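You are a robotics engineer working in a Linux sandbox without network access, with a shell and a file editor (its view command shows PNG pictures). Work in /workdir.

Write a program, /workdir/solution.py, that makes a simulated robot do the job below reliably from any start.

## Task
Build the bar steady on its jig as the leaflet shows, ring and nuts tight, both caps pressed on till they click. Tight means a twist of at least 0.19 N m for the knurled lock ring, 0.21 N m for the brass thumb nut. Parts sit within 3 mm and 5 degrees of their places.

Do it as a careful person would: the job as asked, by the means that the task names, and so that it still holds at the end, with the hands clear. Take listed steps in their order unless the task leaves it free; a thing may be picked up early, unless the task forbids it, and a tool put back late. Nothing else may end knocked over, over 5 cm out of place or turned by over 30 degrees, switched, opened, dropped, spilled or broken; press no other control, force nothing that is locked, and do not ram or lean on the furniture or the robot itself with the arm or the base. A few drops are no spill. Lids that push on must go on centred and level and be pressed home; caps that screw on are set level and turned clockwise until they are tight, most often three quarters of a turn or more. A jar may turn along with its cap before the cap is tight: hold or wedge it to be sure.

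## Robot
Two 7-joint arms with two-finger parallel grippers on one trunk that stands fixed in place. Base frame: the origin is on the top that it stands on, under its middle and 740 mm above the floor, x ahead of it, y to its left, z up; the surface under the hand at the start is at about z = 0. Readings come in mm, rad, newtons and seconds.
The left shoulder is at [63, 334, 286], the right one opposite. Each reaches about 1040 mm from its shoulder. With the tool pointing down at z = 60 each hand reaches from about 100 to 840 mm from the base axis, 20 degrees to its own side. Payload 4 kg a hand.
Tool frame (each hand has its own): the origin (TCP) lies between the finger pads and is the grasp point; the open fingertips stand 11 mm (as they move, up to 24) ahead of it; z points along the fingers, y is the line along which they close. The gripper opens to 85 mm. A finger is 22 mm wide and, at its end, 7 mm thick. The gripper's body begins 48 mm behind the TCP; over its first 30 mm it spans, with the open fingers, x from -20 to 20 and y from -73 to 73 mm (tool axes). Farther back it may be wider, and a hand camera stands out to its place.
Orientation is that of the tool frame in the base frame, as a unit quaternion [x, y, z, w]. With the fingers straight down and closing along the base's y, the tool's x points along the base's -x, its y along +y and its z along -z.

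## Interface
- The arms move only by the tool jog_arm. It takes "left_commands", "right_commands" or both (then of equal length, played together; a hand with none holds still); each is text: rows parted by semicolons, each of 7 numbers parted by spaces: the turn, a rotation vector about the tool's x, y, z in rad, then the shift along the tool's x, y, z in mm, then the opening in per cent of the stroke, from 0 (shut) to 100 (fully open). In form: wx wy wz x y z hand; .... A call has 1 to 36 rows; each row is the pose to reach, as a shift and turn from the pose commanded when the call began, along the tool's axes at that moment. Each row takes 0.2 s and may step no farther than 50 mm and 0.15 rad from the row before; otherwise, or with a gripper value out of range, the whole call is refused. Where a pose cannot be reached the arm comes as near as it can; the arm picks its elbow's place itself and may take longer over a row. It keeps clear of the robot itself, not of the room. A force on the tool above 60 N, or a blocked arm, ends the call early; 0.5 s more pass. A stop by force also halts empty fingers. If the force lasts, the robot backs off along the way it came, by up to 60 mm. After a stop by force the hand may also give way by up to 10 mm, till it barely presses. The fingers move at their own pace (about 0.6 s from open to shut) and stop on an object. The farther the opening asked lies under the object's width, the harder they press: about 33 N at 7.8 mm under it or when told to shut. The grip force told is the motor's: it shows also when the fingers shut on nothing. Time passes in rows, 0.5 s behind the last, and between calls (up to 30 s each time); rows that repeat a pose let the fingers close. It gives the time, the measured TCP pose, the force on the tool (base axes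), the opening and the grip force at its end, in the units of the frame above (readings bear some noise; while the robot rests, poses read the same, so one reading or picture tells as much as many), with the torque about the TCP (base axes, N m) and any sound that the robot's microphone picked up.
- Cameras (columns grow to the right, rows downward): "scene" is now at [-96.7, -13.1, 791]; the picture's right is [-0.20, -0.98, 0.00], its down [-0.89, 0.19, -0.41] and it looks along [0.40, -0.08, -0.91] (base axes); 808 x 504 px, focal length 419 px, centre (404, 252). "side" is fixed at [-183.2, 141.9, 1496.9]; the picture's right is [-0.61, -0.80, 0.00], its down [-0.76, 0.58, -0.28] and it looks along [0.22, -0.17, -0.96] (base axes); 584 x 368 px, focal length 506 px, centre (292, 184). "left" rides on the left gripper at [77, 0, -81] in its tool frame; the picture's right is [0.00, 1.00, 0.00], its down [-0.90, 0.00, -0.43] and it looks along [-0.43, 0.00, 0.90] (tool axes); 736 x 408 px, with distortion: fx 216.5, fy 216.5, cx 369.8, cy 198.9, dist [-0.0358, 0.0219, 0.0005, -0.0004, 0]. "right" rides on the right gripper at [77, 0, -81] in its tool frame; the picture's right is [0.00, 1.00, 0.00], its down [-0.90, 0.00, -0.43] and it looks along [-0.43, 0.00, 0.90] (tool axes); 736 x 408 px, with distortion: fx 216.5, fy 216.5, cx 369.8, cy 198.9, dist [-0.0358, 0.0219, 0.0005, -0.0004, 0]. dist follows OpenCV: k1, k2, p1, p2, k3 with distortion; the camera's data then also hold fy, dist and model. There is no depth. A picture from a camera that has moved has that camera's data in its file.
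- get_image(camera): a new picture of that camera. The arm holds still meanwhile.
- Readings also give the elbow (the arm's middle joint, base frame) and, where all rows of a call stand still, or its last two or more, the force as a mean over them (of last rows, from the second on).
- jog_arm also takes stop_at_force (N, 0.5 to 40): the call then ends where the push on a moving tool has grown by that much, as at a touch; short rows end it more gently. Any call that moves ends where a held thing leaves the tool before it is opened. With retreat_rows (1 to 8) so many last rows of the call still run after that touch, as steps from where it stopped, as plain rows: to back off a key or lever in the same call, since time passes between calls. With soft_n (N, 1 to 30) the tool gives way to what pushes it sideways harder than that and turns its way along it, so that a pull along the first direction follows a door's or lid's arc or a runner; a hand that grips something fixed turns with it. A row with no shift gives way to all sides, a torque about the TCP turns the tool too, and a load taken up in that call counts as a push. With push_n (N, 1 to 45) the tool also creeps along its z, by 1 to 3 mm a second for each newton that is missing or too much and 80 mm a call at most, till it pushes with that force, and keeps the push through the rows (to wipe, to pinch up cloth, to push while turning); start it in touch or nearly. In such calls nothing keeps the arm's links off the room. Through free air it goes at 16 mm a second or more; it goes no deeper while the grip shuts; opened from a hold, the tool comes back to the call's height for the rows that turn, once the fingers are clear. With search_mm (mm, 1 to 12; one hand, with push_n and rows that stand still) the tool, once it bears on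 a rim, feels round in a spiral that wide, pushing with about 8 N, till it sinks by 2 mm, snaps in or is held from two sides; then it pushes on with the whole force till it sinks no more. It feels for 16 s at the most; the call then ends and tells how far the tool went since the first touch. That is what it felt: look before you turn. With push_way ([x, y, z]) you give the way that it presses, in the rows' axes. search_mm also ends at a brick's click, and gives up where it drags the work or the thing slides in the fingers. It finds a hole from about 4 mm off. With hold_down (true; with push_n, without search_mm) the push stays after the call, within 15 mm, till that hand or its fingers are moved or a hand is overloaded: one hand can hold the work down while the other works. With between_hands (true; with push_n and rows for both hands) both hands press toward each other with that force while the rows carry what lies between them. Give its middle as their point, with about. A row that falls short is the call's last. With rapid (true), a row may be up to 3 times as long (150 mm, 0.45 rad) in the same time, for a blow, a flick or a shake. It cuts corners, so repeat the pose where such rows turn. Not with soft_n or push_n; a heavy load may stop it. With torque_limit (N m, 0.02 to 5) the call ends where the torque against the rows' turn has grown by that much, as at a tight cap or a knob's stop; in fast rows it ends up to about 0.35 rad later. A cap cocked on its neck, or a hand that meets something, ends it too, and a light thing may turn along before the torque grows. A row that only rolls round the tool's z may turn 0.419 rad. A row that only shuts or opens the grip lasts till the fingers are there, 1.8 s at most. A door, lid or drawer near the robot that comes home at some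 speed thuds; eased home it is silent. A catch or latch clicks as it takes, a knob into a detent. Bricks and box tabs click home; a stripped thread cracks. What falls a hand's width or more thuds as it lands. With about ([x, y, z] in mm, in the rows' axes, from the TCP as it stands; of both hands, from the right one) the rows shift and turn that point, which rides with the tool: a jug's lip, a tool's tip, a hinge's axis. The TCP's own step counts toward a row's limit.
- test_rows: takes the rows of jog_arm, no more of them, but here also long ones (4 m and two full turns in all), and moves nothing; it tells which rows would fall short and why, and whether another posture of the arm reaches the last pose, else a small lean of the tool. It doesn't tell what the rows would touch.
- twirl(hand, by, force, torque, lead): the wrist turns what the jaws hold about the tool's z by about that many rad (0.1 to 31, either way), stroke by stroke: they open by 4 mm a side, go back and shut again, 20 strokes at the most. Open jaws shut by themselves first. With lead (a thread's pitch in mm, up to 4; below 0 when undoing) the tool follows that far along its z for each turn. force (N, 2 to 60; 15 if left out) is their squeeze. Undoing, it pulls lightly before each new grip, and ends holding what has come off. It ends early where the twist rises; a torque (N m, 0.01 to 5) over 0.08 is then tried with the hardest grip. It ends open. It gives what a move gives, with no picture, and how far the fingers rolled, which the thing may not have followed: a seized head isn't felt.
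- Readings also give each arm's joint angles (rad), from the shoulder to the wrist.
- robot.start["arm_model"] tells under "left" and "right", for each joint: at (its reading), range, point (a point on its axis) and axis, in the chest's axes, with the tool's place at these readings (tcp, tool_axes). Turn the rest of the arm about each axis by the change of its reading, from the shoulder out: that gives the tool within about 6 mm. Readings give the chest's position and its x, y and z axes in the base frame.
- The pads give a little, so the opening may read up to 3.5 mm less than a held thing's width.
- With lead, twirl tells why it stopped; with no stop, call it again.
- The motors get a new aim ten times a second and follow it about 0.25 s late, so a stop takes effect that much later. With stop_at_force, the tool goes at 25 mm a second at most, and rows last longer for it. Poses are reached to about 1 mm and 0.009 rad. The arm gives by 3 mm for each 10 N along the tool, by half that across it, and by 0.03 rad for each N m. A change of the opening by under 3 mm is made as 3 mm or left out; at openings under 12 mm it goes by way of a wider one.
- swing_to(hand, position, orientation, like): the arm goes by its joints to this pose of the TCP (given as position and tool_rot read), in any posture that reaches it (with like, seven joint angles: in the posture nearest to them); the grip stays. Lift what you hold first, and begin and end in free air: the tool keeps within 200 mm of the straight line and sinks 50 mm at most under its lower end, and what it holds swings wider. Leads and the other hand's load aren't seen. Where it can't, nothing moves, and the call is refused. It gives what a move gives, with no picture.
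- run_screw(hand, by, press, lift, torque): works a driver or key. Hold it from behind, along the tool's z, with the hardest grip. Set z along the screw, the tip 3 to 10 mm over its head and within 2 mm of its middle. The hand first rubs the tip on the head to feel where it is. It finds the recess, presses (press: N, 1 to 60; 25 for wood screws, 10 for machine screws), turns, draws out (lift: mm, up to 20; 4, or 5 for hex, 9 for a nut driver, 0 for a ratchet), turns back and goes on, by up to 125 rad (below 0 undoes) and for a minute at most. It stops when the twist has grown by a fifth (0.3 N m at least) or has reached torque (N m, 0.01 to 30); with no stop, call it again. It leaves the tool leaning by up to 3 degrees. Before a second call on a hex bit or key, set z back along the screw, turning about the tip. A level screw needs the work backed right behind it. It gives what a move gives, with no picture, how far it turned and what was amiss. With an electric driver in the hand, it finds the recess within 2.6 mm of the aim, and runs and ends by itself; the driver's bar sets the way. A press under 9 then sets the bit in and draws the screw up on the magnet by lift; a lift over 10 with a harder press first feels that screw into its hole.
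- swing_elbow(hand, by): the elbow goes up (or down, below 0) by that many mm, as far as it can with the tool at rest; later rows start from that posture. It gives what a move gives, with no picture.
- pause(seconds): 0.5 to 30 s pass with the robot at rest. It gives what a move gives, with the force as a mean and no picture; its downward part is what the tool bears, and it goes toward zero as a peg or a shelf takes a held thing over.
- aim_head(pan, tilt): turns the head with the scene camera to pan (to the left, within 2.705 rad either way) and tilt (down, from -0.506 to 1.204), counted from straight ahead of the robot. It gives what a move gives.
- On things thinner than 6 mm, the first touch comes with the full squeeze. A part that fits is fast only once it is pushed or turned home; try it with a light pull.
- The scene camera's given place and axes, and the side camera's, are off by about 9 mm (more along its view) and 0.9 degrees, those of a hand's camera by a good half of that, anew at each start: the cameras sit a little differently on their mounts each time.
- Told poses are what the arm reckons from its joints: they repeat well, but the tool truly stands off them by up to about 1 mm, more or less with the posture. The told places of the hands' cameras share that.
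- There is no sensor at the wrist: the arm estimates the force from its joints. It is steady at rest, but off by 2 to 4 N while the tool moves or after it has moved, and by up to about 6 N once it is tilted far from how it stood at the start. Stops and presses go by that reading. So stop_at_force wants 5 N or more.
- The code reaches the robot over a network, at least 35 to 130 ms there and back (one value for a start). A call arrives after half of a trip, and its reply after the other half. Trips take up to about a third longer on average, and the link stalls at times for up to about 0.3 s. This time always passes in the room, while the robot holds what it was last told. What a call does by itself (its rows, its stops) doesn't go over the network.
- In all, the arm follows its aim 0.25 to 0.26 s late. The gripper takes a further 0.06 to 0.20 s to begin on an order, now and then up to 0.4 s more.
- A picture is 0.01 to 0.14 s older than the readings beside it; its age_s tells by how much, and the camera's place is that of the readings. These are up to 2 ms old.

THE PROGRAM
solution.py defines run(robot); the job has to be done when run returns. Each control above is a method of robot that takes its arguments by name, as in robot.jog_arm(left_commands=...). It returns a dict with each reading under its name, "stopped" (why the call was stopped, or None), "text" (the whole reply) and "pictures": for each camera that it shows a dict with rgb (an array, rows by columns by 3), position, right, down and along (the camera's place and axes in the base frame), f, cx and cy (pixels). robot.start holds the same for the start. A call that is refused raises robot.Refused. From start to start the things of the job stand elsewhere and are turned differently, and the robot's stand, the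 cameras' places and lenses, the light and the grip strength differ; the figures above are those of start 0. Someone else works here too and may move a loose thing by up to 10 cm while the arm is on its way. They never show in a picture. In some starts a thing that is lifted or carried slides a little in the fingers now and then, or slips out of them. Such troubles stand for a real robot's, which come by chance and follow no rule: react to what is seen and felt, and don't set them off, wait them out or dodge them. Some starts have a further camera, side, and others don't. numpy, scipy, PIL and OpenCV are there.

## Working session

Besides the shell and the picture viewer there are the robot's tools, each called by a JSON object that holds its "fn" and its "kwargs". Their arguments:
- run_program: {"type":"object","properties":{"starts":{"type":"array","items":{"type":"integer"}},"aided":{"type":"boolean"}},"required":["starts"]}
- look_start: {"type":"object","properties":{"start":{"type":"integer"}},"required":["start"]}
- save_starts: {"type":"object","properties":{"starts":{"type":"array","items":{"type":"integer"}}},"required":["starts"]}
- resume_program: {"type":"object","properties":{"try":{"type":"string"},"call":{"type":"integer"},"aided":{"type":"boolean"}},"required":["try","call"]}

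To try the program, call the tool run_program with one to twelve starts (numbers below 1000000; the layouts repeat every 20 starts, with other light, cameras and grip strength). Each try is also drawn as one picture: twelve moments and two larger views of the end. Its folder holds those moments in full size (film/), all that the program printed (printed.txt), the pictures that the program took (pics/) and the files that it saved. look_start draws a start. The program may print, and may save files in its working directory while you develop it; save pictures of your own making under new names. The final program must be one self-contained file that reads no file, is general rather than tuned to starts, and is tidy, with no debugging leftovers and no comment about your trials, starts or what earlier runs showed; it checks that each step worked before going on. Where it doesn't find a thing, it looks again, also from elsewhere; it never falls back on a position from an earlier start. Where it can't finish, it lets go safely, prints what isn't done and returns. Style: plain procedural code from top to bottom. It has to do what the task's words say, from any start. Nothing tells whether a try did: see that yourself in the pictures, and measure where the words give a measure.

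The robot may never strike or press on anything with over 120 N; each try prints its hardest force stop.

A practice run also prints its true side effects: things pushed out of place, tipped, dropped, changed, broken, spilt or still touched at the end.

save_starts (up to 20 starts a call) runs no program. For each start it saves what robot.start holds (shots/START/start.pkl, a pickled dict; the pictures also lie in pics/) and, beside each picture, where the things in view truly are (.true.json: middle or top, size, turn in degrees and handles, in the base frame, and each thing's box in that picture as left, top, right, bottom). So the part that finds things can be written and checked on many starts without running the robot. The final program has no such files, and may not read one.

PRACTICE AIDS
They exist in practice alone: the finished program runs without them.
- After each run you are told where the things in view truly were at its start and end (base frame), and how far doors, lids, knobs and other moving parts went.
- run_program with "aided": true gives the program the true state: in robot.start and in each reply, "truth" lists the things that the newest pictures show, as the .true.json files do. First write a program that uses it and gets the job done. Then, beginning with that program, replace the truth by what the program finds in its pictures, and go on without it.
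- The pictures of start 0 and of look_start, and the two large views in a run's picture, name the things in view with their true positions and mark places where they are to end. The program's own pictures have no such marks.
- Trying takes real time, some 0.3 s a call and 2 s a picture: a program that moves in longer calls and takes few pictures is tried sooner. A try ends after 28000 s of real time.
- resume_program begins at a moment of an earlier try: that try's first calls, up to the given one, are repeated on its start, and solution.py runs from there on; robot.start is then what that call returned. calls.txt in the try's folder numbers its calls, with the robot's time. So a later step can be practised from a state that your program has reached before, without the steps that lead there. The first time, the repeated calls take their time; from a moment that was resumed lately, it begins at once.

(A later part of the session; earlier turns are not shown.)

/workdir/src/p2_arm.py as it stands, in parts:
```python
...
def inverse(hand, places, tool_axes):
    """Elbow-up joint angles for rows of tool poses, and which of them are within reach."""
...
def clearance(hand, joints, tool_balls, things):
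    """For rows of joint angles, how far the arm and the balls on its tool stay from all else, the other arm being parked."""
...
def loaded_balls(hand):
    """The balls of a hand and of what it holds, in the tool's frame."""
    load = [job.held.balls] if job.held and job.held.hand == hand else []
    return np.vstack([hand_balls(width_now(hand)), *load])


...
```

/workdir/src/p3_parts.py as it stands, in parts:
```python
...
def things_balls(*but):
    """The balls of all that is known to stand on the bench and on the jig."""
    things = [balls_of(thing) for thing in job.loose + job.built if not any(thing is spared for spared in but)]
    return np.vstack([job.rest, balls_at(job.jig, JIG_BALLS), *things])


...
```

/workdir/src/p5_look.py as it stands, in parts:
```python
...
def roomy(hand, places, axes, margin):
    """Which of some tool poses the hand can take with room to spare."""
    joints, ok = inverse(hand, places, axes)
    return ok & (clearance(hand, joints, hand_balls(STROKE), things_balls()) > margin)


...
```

```bash
cd /workdir && cat src/p7_fit.py; cat dev/m_full.py dev/m_drop0.py dev/build.sh dev/rec.py
```

```text
# ---------------------------------------------------------------- putting parts on

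def step_of(kind, place, heading, entry, seat, lead=0.0, share=0.0):
    """A part's final pose on the jig, the height at which its foot meets the work and at which it is let go, its
    thread's lead, and the least share of its outline that shows once it is on (0: it is out of sight)."""
    return SimpleNamespace(kind=kind, pose=np.array([*place, heading], float), entry=entry, seat=seat, lead=lead,
                           share=share, clicks=kind.endswith("cap"), in_bore=kind in ("bearing", "spacer"))


STEPS = [
    step_of("sleeve", 12 * UP, 0, 34, 12, share=0.4),
    step_of("housing", 12 * UP, 0, 82, 12, share=0.5),
    step_of("bearing", 20 * UP, 0, 82, 57),
    step_of("spacer", 32 * UP, 0, 82, 57),
    step_of("bearing", 44 * UP, 0, 82, 57, share=0.45),
    step_of("lock ring", 57 * UP, 0, 82, 61, lead=1.5, share=0.55),
    *[step_of("link", about_z(turn) @ (STUD + PILLAR) / 2 + 22 * UP, turn + 90, 36, 22, share=0.7) for turn in ARM_HEADINGS],
    *[step_of("nut", about_z(turn) @ STUD + 30 * UP, 0, 36, 36, lead=1.25, share=0.55) for turn in ARM_HEADINGS],
    step_of("red cap", NIPPLE + 30 * UP, 0, 38, 30, share=0.3),
    step_of("yellow cap", 74 * UP, 0, 82, 74, share=0.55),
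]


def place_of(step, jig, height=None):
    """A step's final pose, or the one at a height over it. Parts on the housing follow its turn between the pins."""
    pose = np.array([*step.pose[:2], step.pose[2] if height is None else height, step.pose[3]])
    return on_pose(jig, on_pose(np.array([0, 0, 0, job.housing_turn]), pose))


def placings_for(step, hands=HANDS):
    """The holds in which a step's part can be put on, the easiest first."""
    seated = thing_at(step.kind, place_of(step, job.jig, step.seat))
    things = things_balls(*(thing for thing in job.loose if thing.stray and thing.kind == step.kind))
    holds = [hold for hand in hands for hold in holds_on(hand, seated, things, play=12)]
    if step.lead:
        holds = [hold for hold in holds if with_stroke(hold, holds) >= 30]
    if not holds:
        raise Trouble(f"no hand gets to the place of the {step.kind}", PATIENCE)
    return sorted(holds, key=lambda hold: hold.cost)


def with_stroke(hold, holds):
    """Notes and returns how far a hand can turn clockwise from a hold; a short stroke makes the hold dearer."""
    def can_turn(by):
        return any(then.hand == hold.hand and abs(wrapped(hold.heading - by - then.heading)) < 1
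                   and abs(abs(then.roll - hold.roll) - np.radians(by)) < 0.5 and abs(then.roll) < 2.75 for then in holds)

    hold.stroke = 0
    while hold.stroke < 165 and can_turn(hold.stroke + 15):
        hold.stroke += 15
    hold.cost += (165 - hold.stroke) / 20
    return hold.stroke


def jig_in(view, thing):
    """The jig's pose as a hand's picture shows it round what is built and round one more part."""
    bare = without(view, all_clouds(job.built + [thing]))
    jig, share = fit_pose(bare, jig_outline(), job.jig, (2, 2, 2, 0.5), (3, 2, 1.5))
    return jig if share > 0.4 else job.jig


def measure(hand):
    """Measures in one picture how far the held part has slid in the fingers; returns the jig's pose in that picture."""
    view = picture(hand)
    slide, share = shift_in_fingers(view, job.held.kind, held_pose(), -UP, axes_now(hand)[:, 1], -3, 12)
    if share > 0.35 and abs(slide) > 1.2:
        job.held.origin[2] += slide
    jig = jig_in(view, thing_at(job.held.kind, held_pose()))
    trace("measure", job.held.kind, slide=slide, share=share, jig=jig - job.jig)
    return jig


def tool_for(hold, seat, height):
    """The tool's place and axes, much as in a hold, that bring the held part over its seat with its foot at a height."""
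    period = KINDS[job.held.kind].period
    axes = pointing_down(hold.heading + (wrapped(seat[3] - hold.heading - job.held.turn, period) if period else 0))
    return np.array([*seat[:2], height]) - axes @ job.held.origin, axes


def push(hand, force, **extras):
    return jog(hand, [[0] * 6] * 3, push_n=force, **extras)


def put_on(step, hold):
    """Brings the held part over its place and lowers it to its seat, feeling for the way in where it meets a rim."""
    hand, kind, period = hold.hand, step.kind, KINDS[step.kind].period

    def is_home():
        trace("touch", kind, miss=held_pose()[:3] - seat[:3], sounds=job.sounds)
        be_sure_of_hold()
        return "snap" in job.sounds if step.clicks else held_pose()[2] < seat[2] + 2.5 and apart(held_pose(), seat) < 5

    seat = place_of(step, job.jig, step.seat)
    go(hand, with_room(hand, tool_for(hold, seat, step.entry + 25)[0], hold.place + BACK * UP, hold.axes), hold.axes)
    job.low = hand, hold.place + BACK * UP
    for turn in (0, 2.5, -2.5) if period == 360 else (0, 0):
        move(hand, *tool_for(hold, seat, step.entry + 17), step=25)
        be_sure_of_hold()
        seat, job.sounds = place_of(step, measure(hand), step.seat) + [0, 0, 0, turn], ""
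        move(hand, *tool_for(hold, seat, step.entry + 5))
        be_sure_of_hold()
        if feel_to(hand, *tool_for(hold, seat, seat[2] - 5)) < 1.5 and step.lead:
            raise Trouble(f"the {kind} does not meet its thread", 2)
        if is_home():
            return
        on_pins = period == 360 and held_pose()[2] < seat[2] + 9 and held_pose()[2] > seat[2] + 4.5
        for extras in ({},) if on_pins else ({}, {"search_mm": 4}):
            push(hand, 16 if step.clicks else 11, **extras)
            if is_home():
                return
        move(hand, place_now(hand) + (step.entry + 8 - held_pose()[2]) * UP, axes_now(hand), step=10)
    raise Trouble(f"the {kind} does not go on", 2)


def reach_for(step, hold, grip):
    """Brings the fingers to a part that is at its place already, as if they had just put it there."""
    hand, part = hold.hand, KINDS[step.kind]
    go(hand, hold.place + BACK * UP, hold.axes)
    set_opening(hand, part.width + hold.play)
    job.low = hand, hold.place + BACK * UP
    feel_to(hand, hold.place, hold.axes)
    if grip:
        set_opening(hand, 0)
        note_hold(hold, thing_at(step.kind, place_of(step, job.jig, step.seat)))
        be_sure_of_hold()


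def roll(hand, angle, sink=0.0, parts=1, rows=1):
    """Turns the tool clockwise about its axis while it sinks, in parts of some rows or more.

    Returns the mean of the twists that it reads after the parts.
    """
    shares = np.linspace(0, 1 / parts, max(int(abs(angle) / parts / 0.41) + 1, rows) + 1)[1:]
    path = [[0, 0, share * angle, 0, 0, share * sink] for share in shares]
    return np.mean([jog(hand, path)[hand + "_moment"][2] for _ in range(parts)])


def screw_on(step, hold):
    """Runs the held part down its thread stroke by stroke, and then tightens it with slow strokes in which the
    fingers slip on it with their hardest grip. The twist is told from that of the open fingers on their way back."""
    hand, stroke, travel = hold.hand, np.radians(hold.stroke), step.seat - step.pose[2]
    middle, sink = np.array([*held_pose()[:2], place_now(hand)[2]]), step.lead * stroke / (2 * np.pi)
    job.astray = place_of(step, job.jig)[:3]

    def grip_anew(depth, parts):
        let_go(hand, 11)
        free = roll(hand, -stroke, parts=parts)
        move(hand, middle - min(depth, travel) * UP, hold.axes)
        set_opening(hand, 0)
        if not has_hold(hand, step.kind):
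            let_go(hand, PLAY)
            raise Trouble(f"the {step.kind} is gone from its thread", 2)
        return free

    for depth in np.arange(0, travel + 0.6 * step.lead, sink):
        if depth:
            grip_anew(depth, 1)
        roll(hand, stroke, sink * (depth < travel))
    twists = []
    while len(twists) < 12:
        free = grip_anew(travel, 8)
        twists.append(roll(hand, stroke, parts=8, rows=9) - free)
        grip = job.now[hand + "_finger_force"]
        trace("twist", step.kind, twist=twists[-1], grip=grip)
        strokes = 2 if min(twists[-2:]) > 0.33 else 4 if grip > 28 else 6
        if len(twists) >= strokes and np.mean(twists[-strokes:]) > 0.003 * grip:
            job.astray = None
            return
    let_go(hand, 11)
    raise Trouble(f"the {step.kind} does not get tight", 4)


def tamp(step, hold):
    """Feels whether a part let go in the housing's bore has gone down below its rim; takes one that sticks again."""
    hand = hold.hand
    move(hand, place_now(hand) + 24 * UP, axes_now(hand))
    set_opening(hand, 36)
    rim = np.array([*place_now(hand)[:2], HOUSING_TOP + fingertip(36)])
    feel_to(hand, rim - 3 * UP, axes_now(hand))
    trace("tamp", step.kind, miss=place_now(hand)[2] - rim[2])
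    if place_now(hand)[2] > rim[2] + 2.5:
        draw_back()
        reach_for(step, hold, True)
        raise Trouble(f"the {step.kind} sticks in the housing's mouth", 2)


def is_at_place(thing, step, above):
    """Whether a part stands at its step's place, at most so much too high."""
    wanted, period = place_of(step, job.jig), KINDS[step.kind].period
    return (not thing.lean and apart(thing.pose, wanted) < 4 and thing.pose[2] < wanted[2] + above
            and (not period or abs(wrapped(thing.pose[3] - wanted[3], period)) < 4))


def check(step, hand):
    """Looks at a part that has been put on, in doubt from several sides, and notes it as built."""
    view, part = picture(hand), KINDS[step.kind]
    jig = jig_in(view, thing_at(step.kind, place_of(step, job.jig)))
    wanted = place_of(step, jig)
    pose, share = fit_pose(view, part.outline, wanted, (2, 2, 2, 2 if part.period else 1e-3), (2, 2, 1.5))
    trace("check", step.kind, miss=pose - wanted, share=share)
    if step.share and (share < step.share or apart(pose, wanted) > 2.5 or pose[2] > wanted[2] + 2):
        thing = examine(step.kind, wanted[:3] + part.high / 2 * UP)
        if not thing or not is_at_place(thing, step, 3.5):
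            job.astray = wanted[:3]
            raise Trouble(f"the {step.kind} does not sit right", 2)
    elif step.kind == "housing":
        job.housing_turn = np.clip(pose[3] - jig[3], -1.5, 1.5)
    job.built.append(thing_at(step.kind, place_of(step, job.jig)))


def has_got_on(step):
    """After a mishap: looks for the part, and tells whether it has come to rest at its place."""
    place, job.astray = job.astray, None
    job.dropped.add(step.kind)
    thing = look_round(step.kind, place)
    if thing is None:
        return step.in_bore and apart(place, job.jig) < 15
    if step.clicks or not is_at_place(thing, step, step.seat - step.pose[2] + 3.5):
        return False
    forget(thing)
    return True


def do_step(step):
    placings, seat = placings_for(step), place_of(step, job.jig, step.seat)
    if job.astray is not None and has_got_on(step):
        hold = placings[0]
        reach_for(step, hold, bool(step.lead))
    else:
        fetch(step.kind, seat, placings)
        period = KINDS[step.kind].period
        hold = next((hold for hold in placings_for(step, [job.held.hand])
                     if not period or abs(wrapped(hold.heading + job.held.turn - seat[3], period)) < 10), None)
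        if hold is None:
            raise Trouble(f"the {step.kind} is not held as its place needs")
        put_on(step, hold)
    if step.lead:
        screw_on(step, hold)
    let_go(hold.hand, 11)
    if step.in_bore:
        tamp(step, hold)
    draw_back(place_now(hold.hand) + 70 * UP)
    check(step, hold.hand)


def trace(what,kind='',**kw):
    line='## %s %s '%(what,kind)+' '.join('%s=%s'%(k,np.round(v,2) if not isinstance(v,str) else v) for k,v in kw.items())
    job.robot.log.write(line+'\n'); job.robot.log.flush()
def tagged(name):
    f=globals()[name]
    def g(*a,**k):
        old=job.robot.tag; job.robot.tag=name+' '+' '.join(x if isinstance(x,str) else getattr(x,'kind','') for x in a)
        job.robot.log.write('>> '+job.robot.tag+' '+' '.join('%s h%.0f t%.0f c%.1f s%s'%(x.hand,x.heading,x.tilt,x.cost,getattr(x,'stroke','')) for x in a if hasattr(x,'cost'))+'\n')
        try: return f(*a,**k)
        except Trouble as e:
            job.robot.log.write('!! %s: %s\n'%(name,e)); raise
        finally: job.robot.tag=old
    globals()[name]=g
for n in ('calibrate','look_for','come_close','pick_up','set_down','put_on','measure','check','screw_on','do_step','examine','look_round','has_got_on','reach_for','is_upside_down','look_from_above'): tagged(n)
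real_run=run
def run(robot):
    rb=Rec(robot)
    try: real_run(rb)
    finally:
        if hasattr(job,'now'): print('built',len(job.built),'t',job.now['time'],'calls',rb.n)
import os,re
m=re.search(r'start(\d+)',os.getcwd()); SEED=int(m.group(1)) if m else int.from_bytes(os.urandom(2),'little')
print('seed',SEED,bool(m))
RNG=np.random.default_rng(SEED+SALT)
ALL=list(STEPS)
if SEED%2==0: STEPS[:]=ALL[:6]; TODO=list(STEPS)
else: STEPS[:]=ALL[:2]+ALL[6:8]+ALL[9:11]+ALL[12:]; TODO=STEPS[2:]
def screw_on(step,hold):
    if step.kind=='nut':
        roll(hold.hand,np.radians(hold.stroke),0.5)
_check=check
def check(step,hand):
    if step.lead: job.built.append(thing_at(step.kind,place_of(step,job.jig,step.seat)))
    else: _check(step,hand)
_put=put_on
def put_on(step,hold):
    if any(s is step for s in TODO):
        TODO[:]=[s for s in TODO if s is not step]
        hand=hold.hand; seat=place_of(step,job.jig,step.seat)
        end=with_room(hand, tool_for(hold, seat, step.entry + 25)[0], hold.place + BACK * UP, hold.axes)
        way=(place_now(hand)-end)*[1,1,0]; way/=np.linalg.norm(way); far=RNG.choice([RNG.uniform(0,15),RNG.uniform(15,70),RNG.uniform(70,200)])
        for back in (60,0):
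            p=end+way*(far+back)+UP*(10 if far<70 else 0)
            if roomy(hand,p[None],hold.axes[None],5)[0]: break
        else: p=end+10*UP; back=0
        go(hand,p,hold.axes)
        rows=rows_to(hand,p-way*back,hold.axes,15,3); w=width_now(hand)
        txt=';'.join(' '.join('%.4f'%v for v in (*row,0 if k<len(rows)-6 else min(100,(w+6)/0.853))) for k,row in enumerate(rows))
        noted(job.robot.jog_arm(**{hand+'_commands':txt})); job.opening[hand]=w+6; set_opening(hand,w+8)
        trace('DROP',step.kind,at=into_frame(job.jig,held_pose()[:3]),far=far); print('drop',step.kind,int(far))
        job.astray=held_pose()[:3]; job.held=None
        raise Trouble('dropped')
    return _put(step,hold)
_wr=with_retries
def with_retries(step):
    t0=job.now['time']
    try: _wr(step); print('  ok',step.kind,int(job.now['time']-t0))
    except Trouble as e:
        print('  FAILED',step.kind,e)
        if step.kind in('sleeve','housing'): raise
        job.astray=None; job.built.append(thing_at(step.kind,place_of(step,job.jig)))
PATIENCE=9
#!/bin/bash
# build.sh [main]  -> solution.py
cd /workdir
if [ -z "$1" ]; then cat src/p*.py > solution.py; else cat src/p*.py dev/rec.py dev/$1.py > solution.py; fi
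python3 -m py_compile solution.py && wc -l solution.py


# ================================================================ DEV
import pickle, time
np.set_printoptions(precision=2, suppress=True, linewidth=200)
NAMES={'bronze sleeve':'sleeve','blue steady housing':'housing','ball bearing':'bearing','black spacer ring':'spacer','short link':'link','knurled lock ring':'lock ring','brass thumb nut':'nut','yellow dust cap':'yellow cap','red grease cap':'red cap'}
def true_thing(t):
    k=NAMES[t['name']]; p=np.array([*t['centre'][:2],t['foot_top_z'][0],t['yaw']],float)
    if k=='housing':
        p[3]+=90; p[:3]=from_frame(p,[-12,0,0])
    return thing_at(k,p)
class Rec:
    def __init__(s, robot):
        s.r=robot; s.start=robot.start; s.Refused=robot.Refused; s.n=0; s.k=0; s.tag=''; s.truth=robot.start.get('truth'); s.log=open('log.txt','w'); s.t=0
        s.keep(robot.start,'start')
    def keep(s,r,tag):
        for cam,p in r.get('pictures',{}).items():
            q=dict(p); q['png']=cv2.imencode('.png',q.pop('rgb'))[1]
            now=getattr(job,'now',r)
            pickle.dump(dict(cam=cam,pic=q,truth=r.get('truth'),tag=tag,call=s.n,now={k:v for k,v in now.items() if k not in('pictures','text','truth','arm_model')},
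                 jig=getattr(job,'jig',None),leaflet=getattr(job,'leaflet',None),fix=dict(getattr(job,'fix',{})),state={k:(np.packbits(v) if k in('bare','unseen') else v) for k,v in vars(job).items() if k not in('robot','now','chance')}),open('p%03d.pkl'%s.k,'wb')); s.k+=1
    def __getattr__(s,name):
        def call(**kw):
            t0=time.time()
            try: r=getattr(s.r,name)(**kw)
            except s.Refused as e:
                s.log.write('%d %s REFUSED %s %s\n'%(s.n,name,kw,e)); s.log.flush(); print('REFUSED',name,e); raise
            s.n+=1
            if 'truth' in r and r.get('pictures'): s.truth=r['truth']
            if name in('get_image','aim_head'): s.keep(r,s.tag)
            h=kw.get('hand') or ('left' if 'left_commands' in kw else 'right')
            line='%d %s %s'%(s.n,name,{k:v for k,v in kw.items() if 'commands' not in k and k not in('like','orientation','position')})
            if name=='get_image': line+=' p%03d %s'%(s.k-1,s.tag)
            elif name=='test_rows': line+=' '+r['text'][:200]
            elif h+'_position' in r:
                line+=' %s t%.1f %s F%s M%s w%.1f g%.0f j%s'%(h[0],r['time'],r[h+'_position'],r[h+'_ft_force'],r[h+'_moment'],r[h+'_width'],r[h+'_finger_force'],np.array(r[h+'_joint angles']))
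                if 'like' in kw: line+=' dj %.2f dp %.1f'%(np.abs(np.array(kw['like'])-r[h+'_joint angles']).max(),np.linalg.norm(np.array(kw['position'])-r[h+'_position']))
                ex={k[:70]:(v[:160] if isinstance(v,str) else v) for k,v in r.items() if not k.startswith(('left_','right_','chest','head','left j','right j')) and k not in ('time','text','truth','pictures') and v is not None}
                if ex: line+=' '+str(ex)
            s.log.write(line+' [%.1f]\n'%(time.time()-t0)); s.log.flush()
            return r
        return call
```

```bash
cd /workdir && ls runs/025_start15/pics/ && python3 - <<'E'
import re
s=open('dev/m_drop0.py').read()
s=s.replace("""            if roomy(hand,p[None],hold.axes[None],5)[0]: break
""","""            js,ok=inverse(hand,np.array([p,p-way*back]),np.array([hold.axes]*2))
            if ok.all() and clearance(hand,np.linspace(js[0],js[1],6),loaded_balls(hand),things_balls()).min()>5: break
""")
open('dev/m_drop0.py','w').write(s)
s=open('dev/m_full.py').read()
s=s.replace("'look_from_above')","'look_from_above','drag_out')")
open('dev/m_full.py','w').write(s)
E
(cat dev/m_full.py; echo SALT=1; cat dev/m_drop0.py) > dev/m_drop.py; dev/build.sh m_drop; cat dev/rate.sh
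```

```text
000_left.json
000_left.png
000_right.json
000_right.png
000_scene.json
000_scene.png
000_side.json
000_side.png
2046 solution.py
cd /workdir
OUT=tmp/b.png python3 dev/t_rate.py runs/022_start{0,4,6,10,11} runs/020_start{5,7} > tmp/r1.txt 2>&1 &
python3 dev/t_rate.py runs/022_start{12,13,18} runs/020_start{9,14,8}; wait; cat tmp/r1.txt
python3 -c "
import cv2,numpy as np
a,b=cv2.imread('tmp/a.png'),cv2.imread('tmp/b.png'); w=max(a.shape[1],b.shape[1]); cv2.imwrite('tmp/a.png',np.vstack([np.pad(x,((0,0),(0,w-x.shape[1]),(0,0))) for x in (a,b)]))"
```

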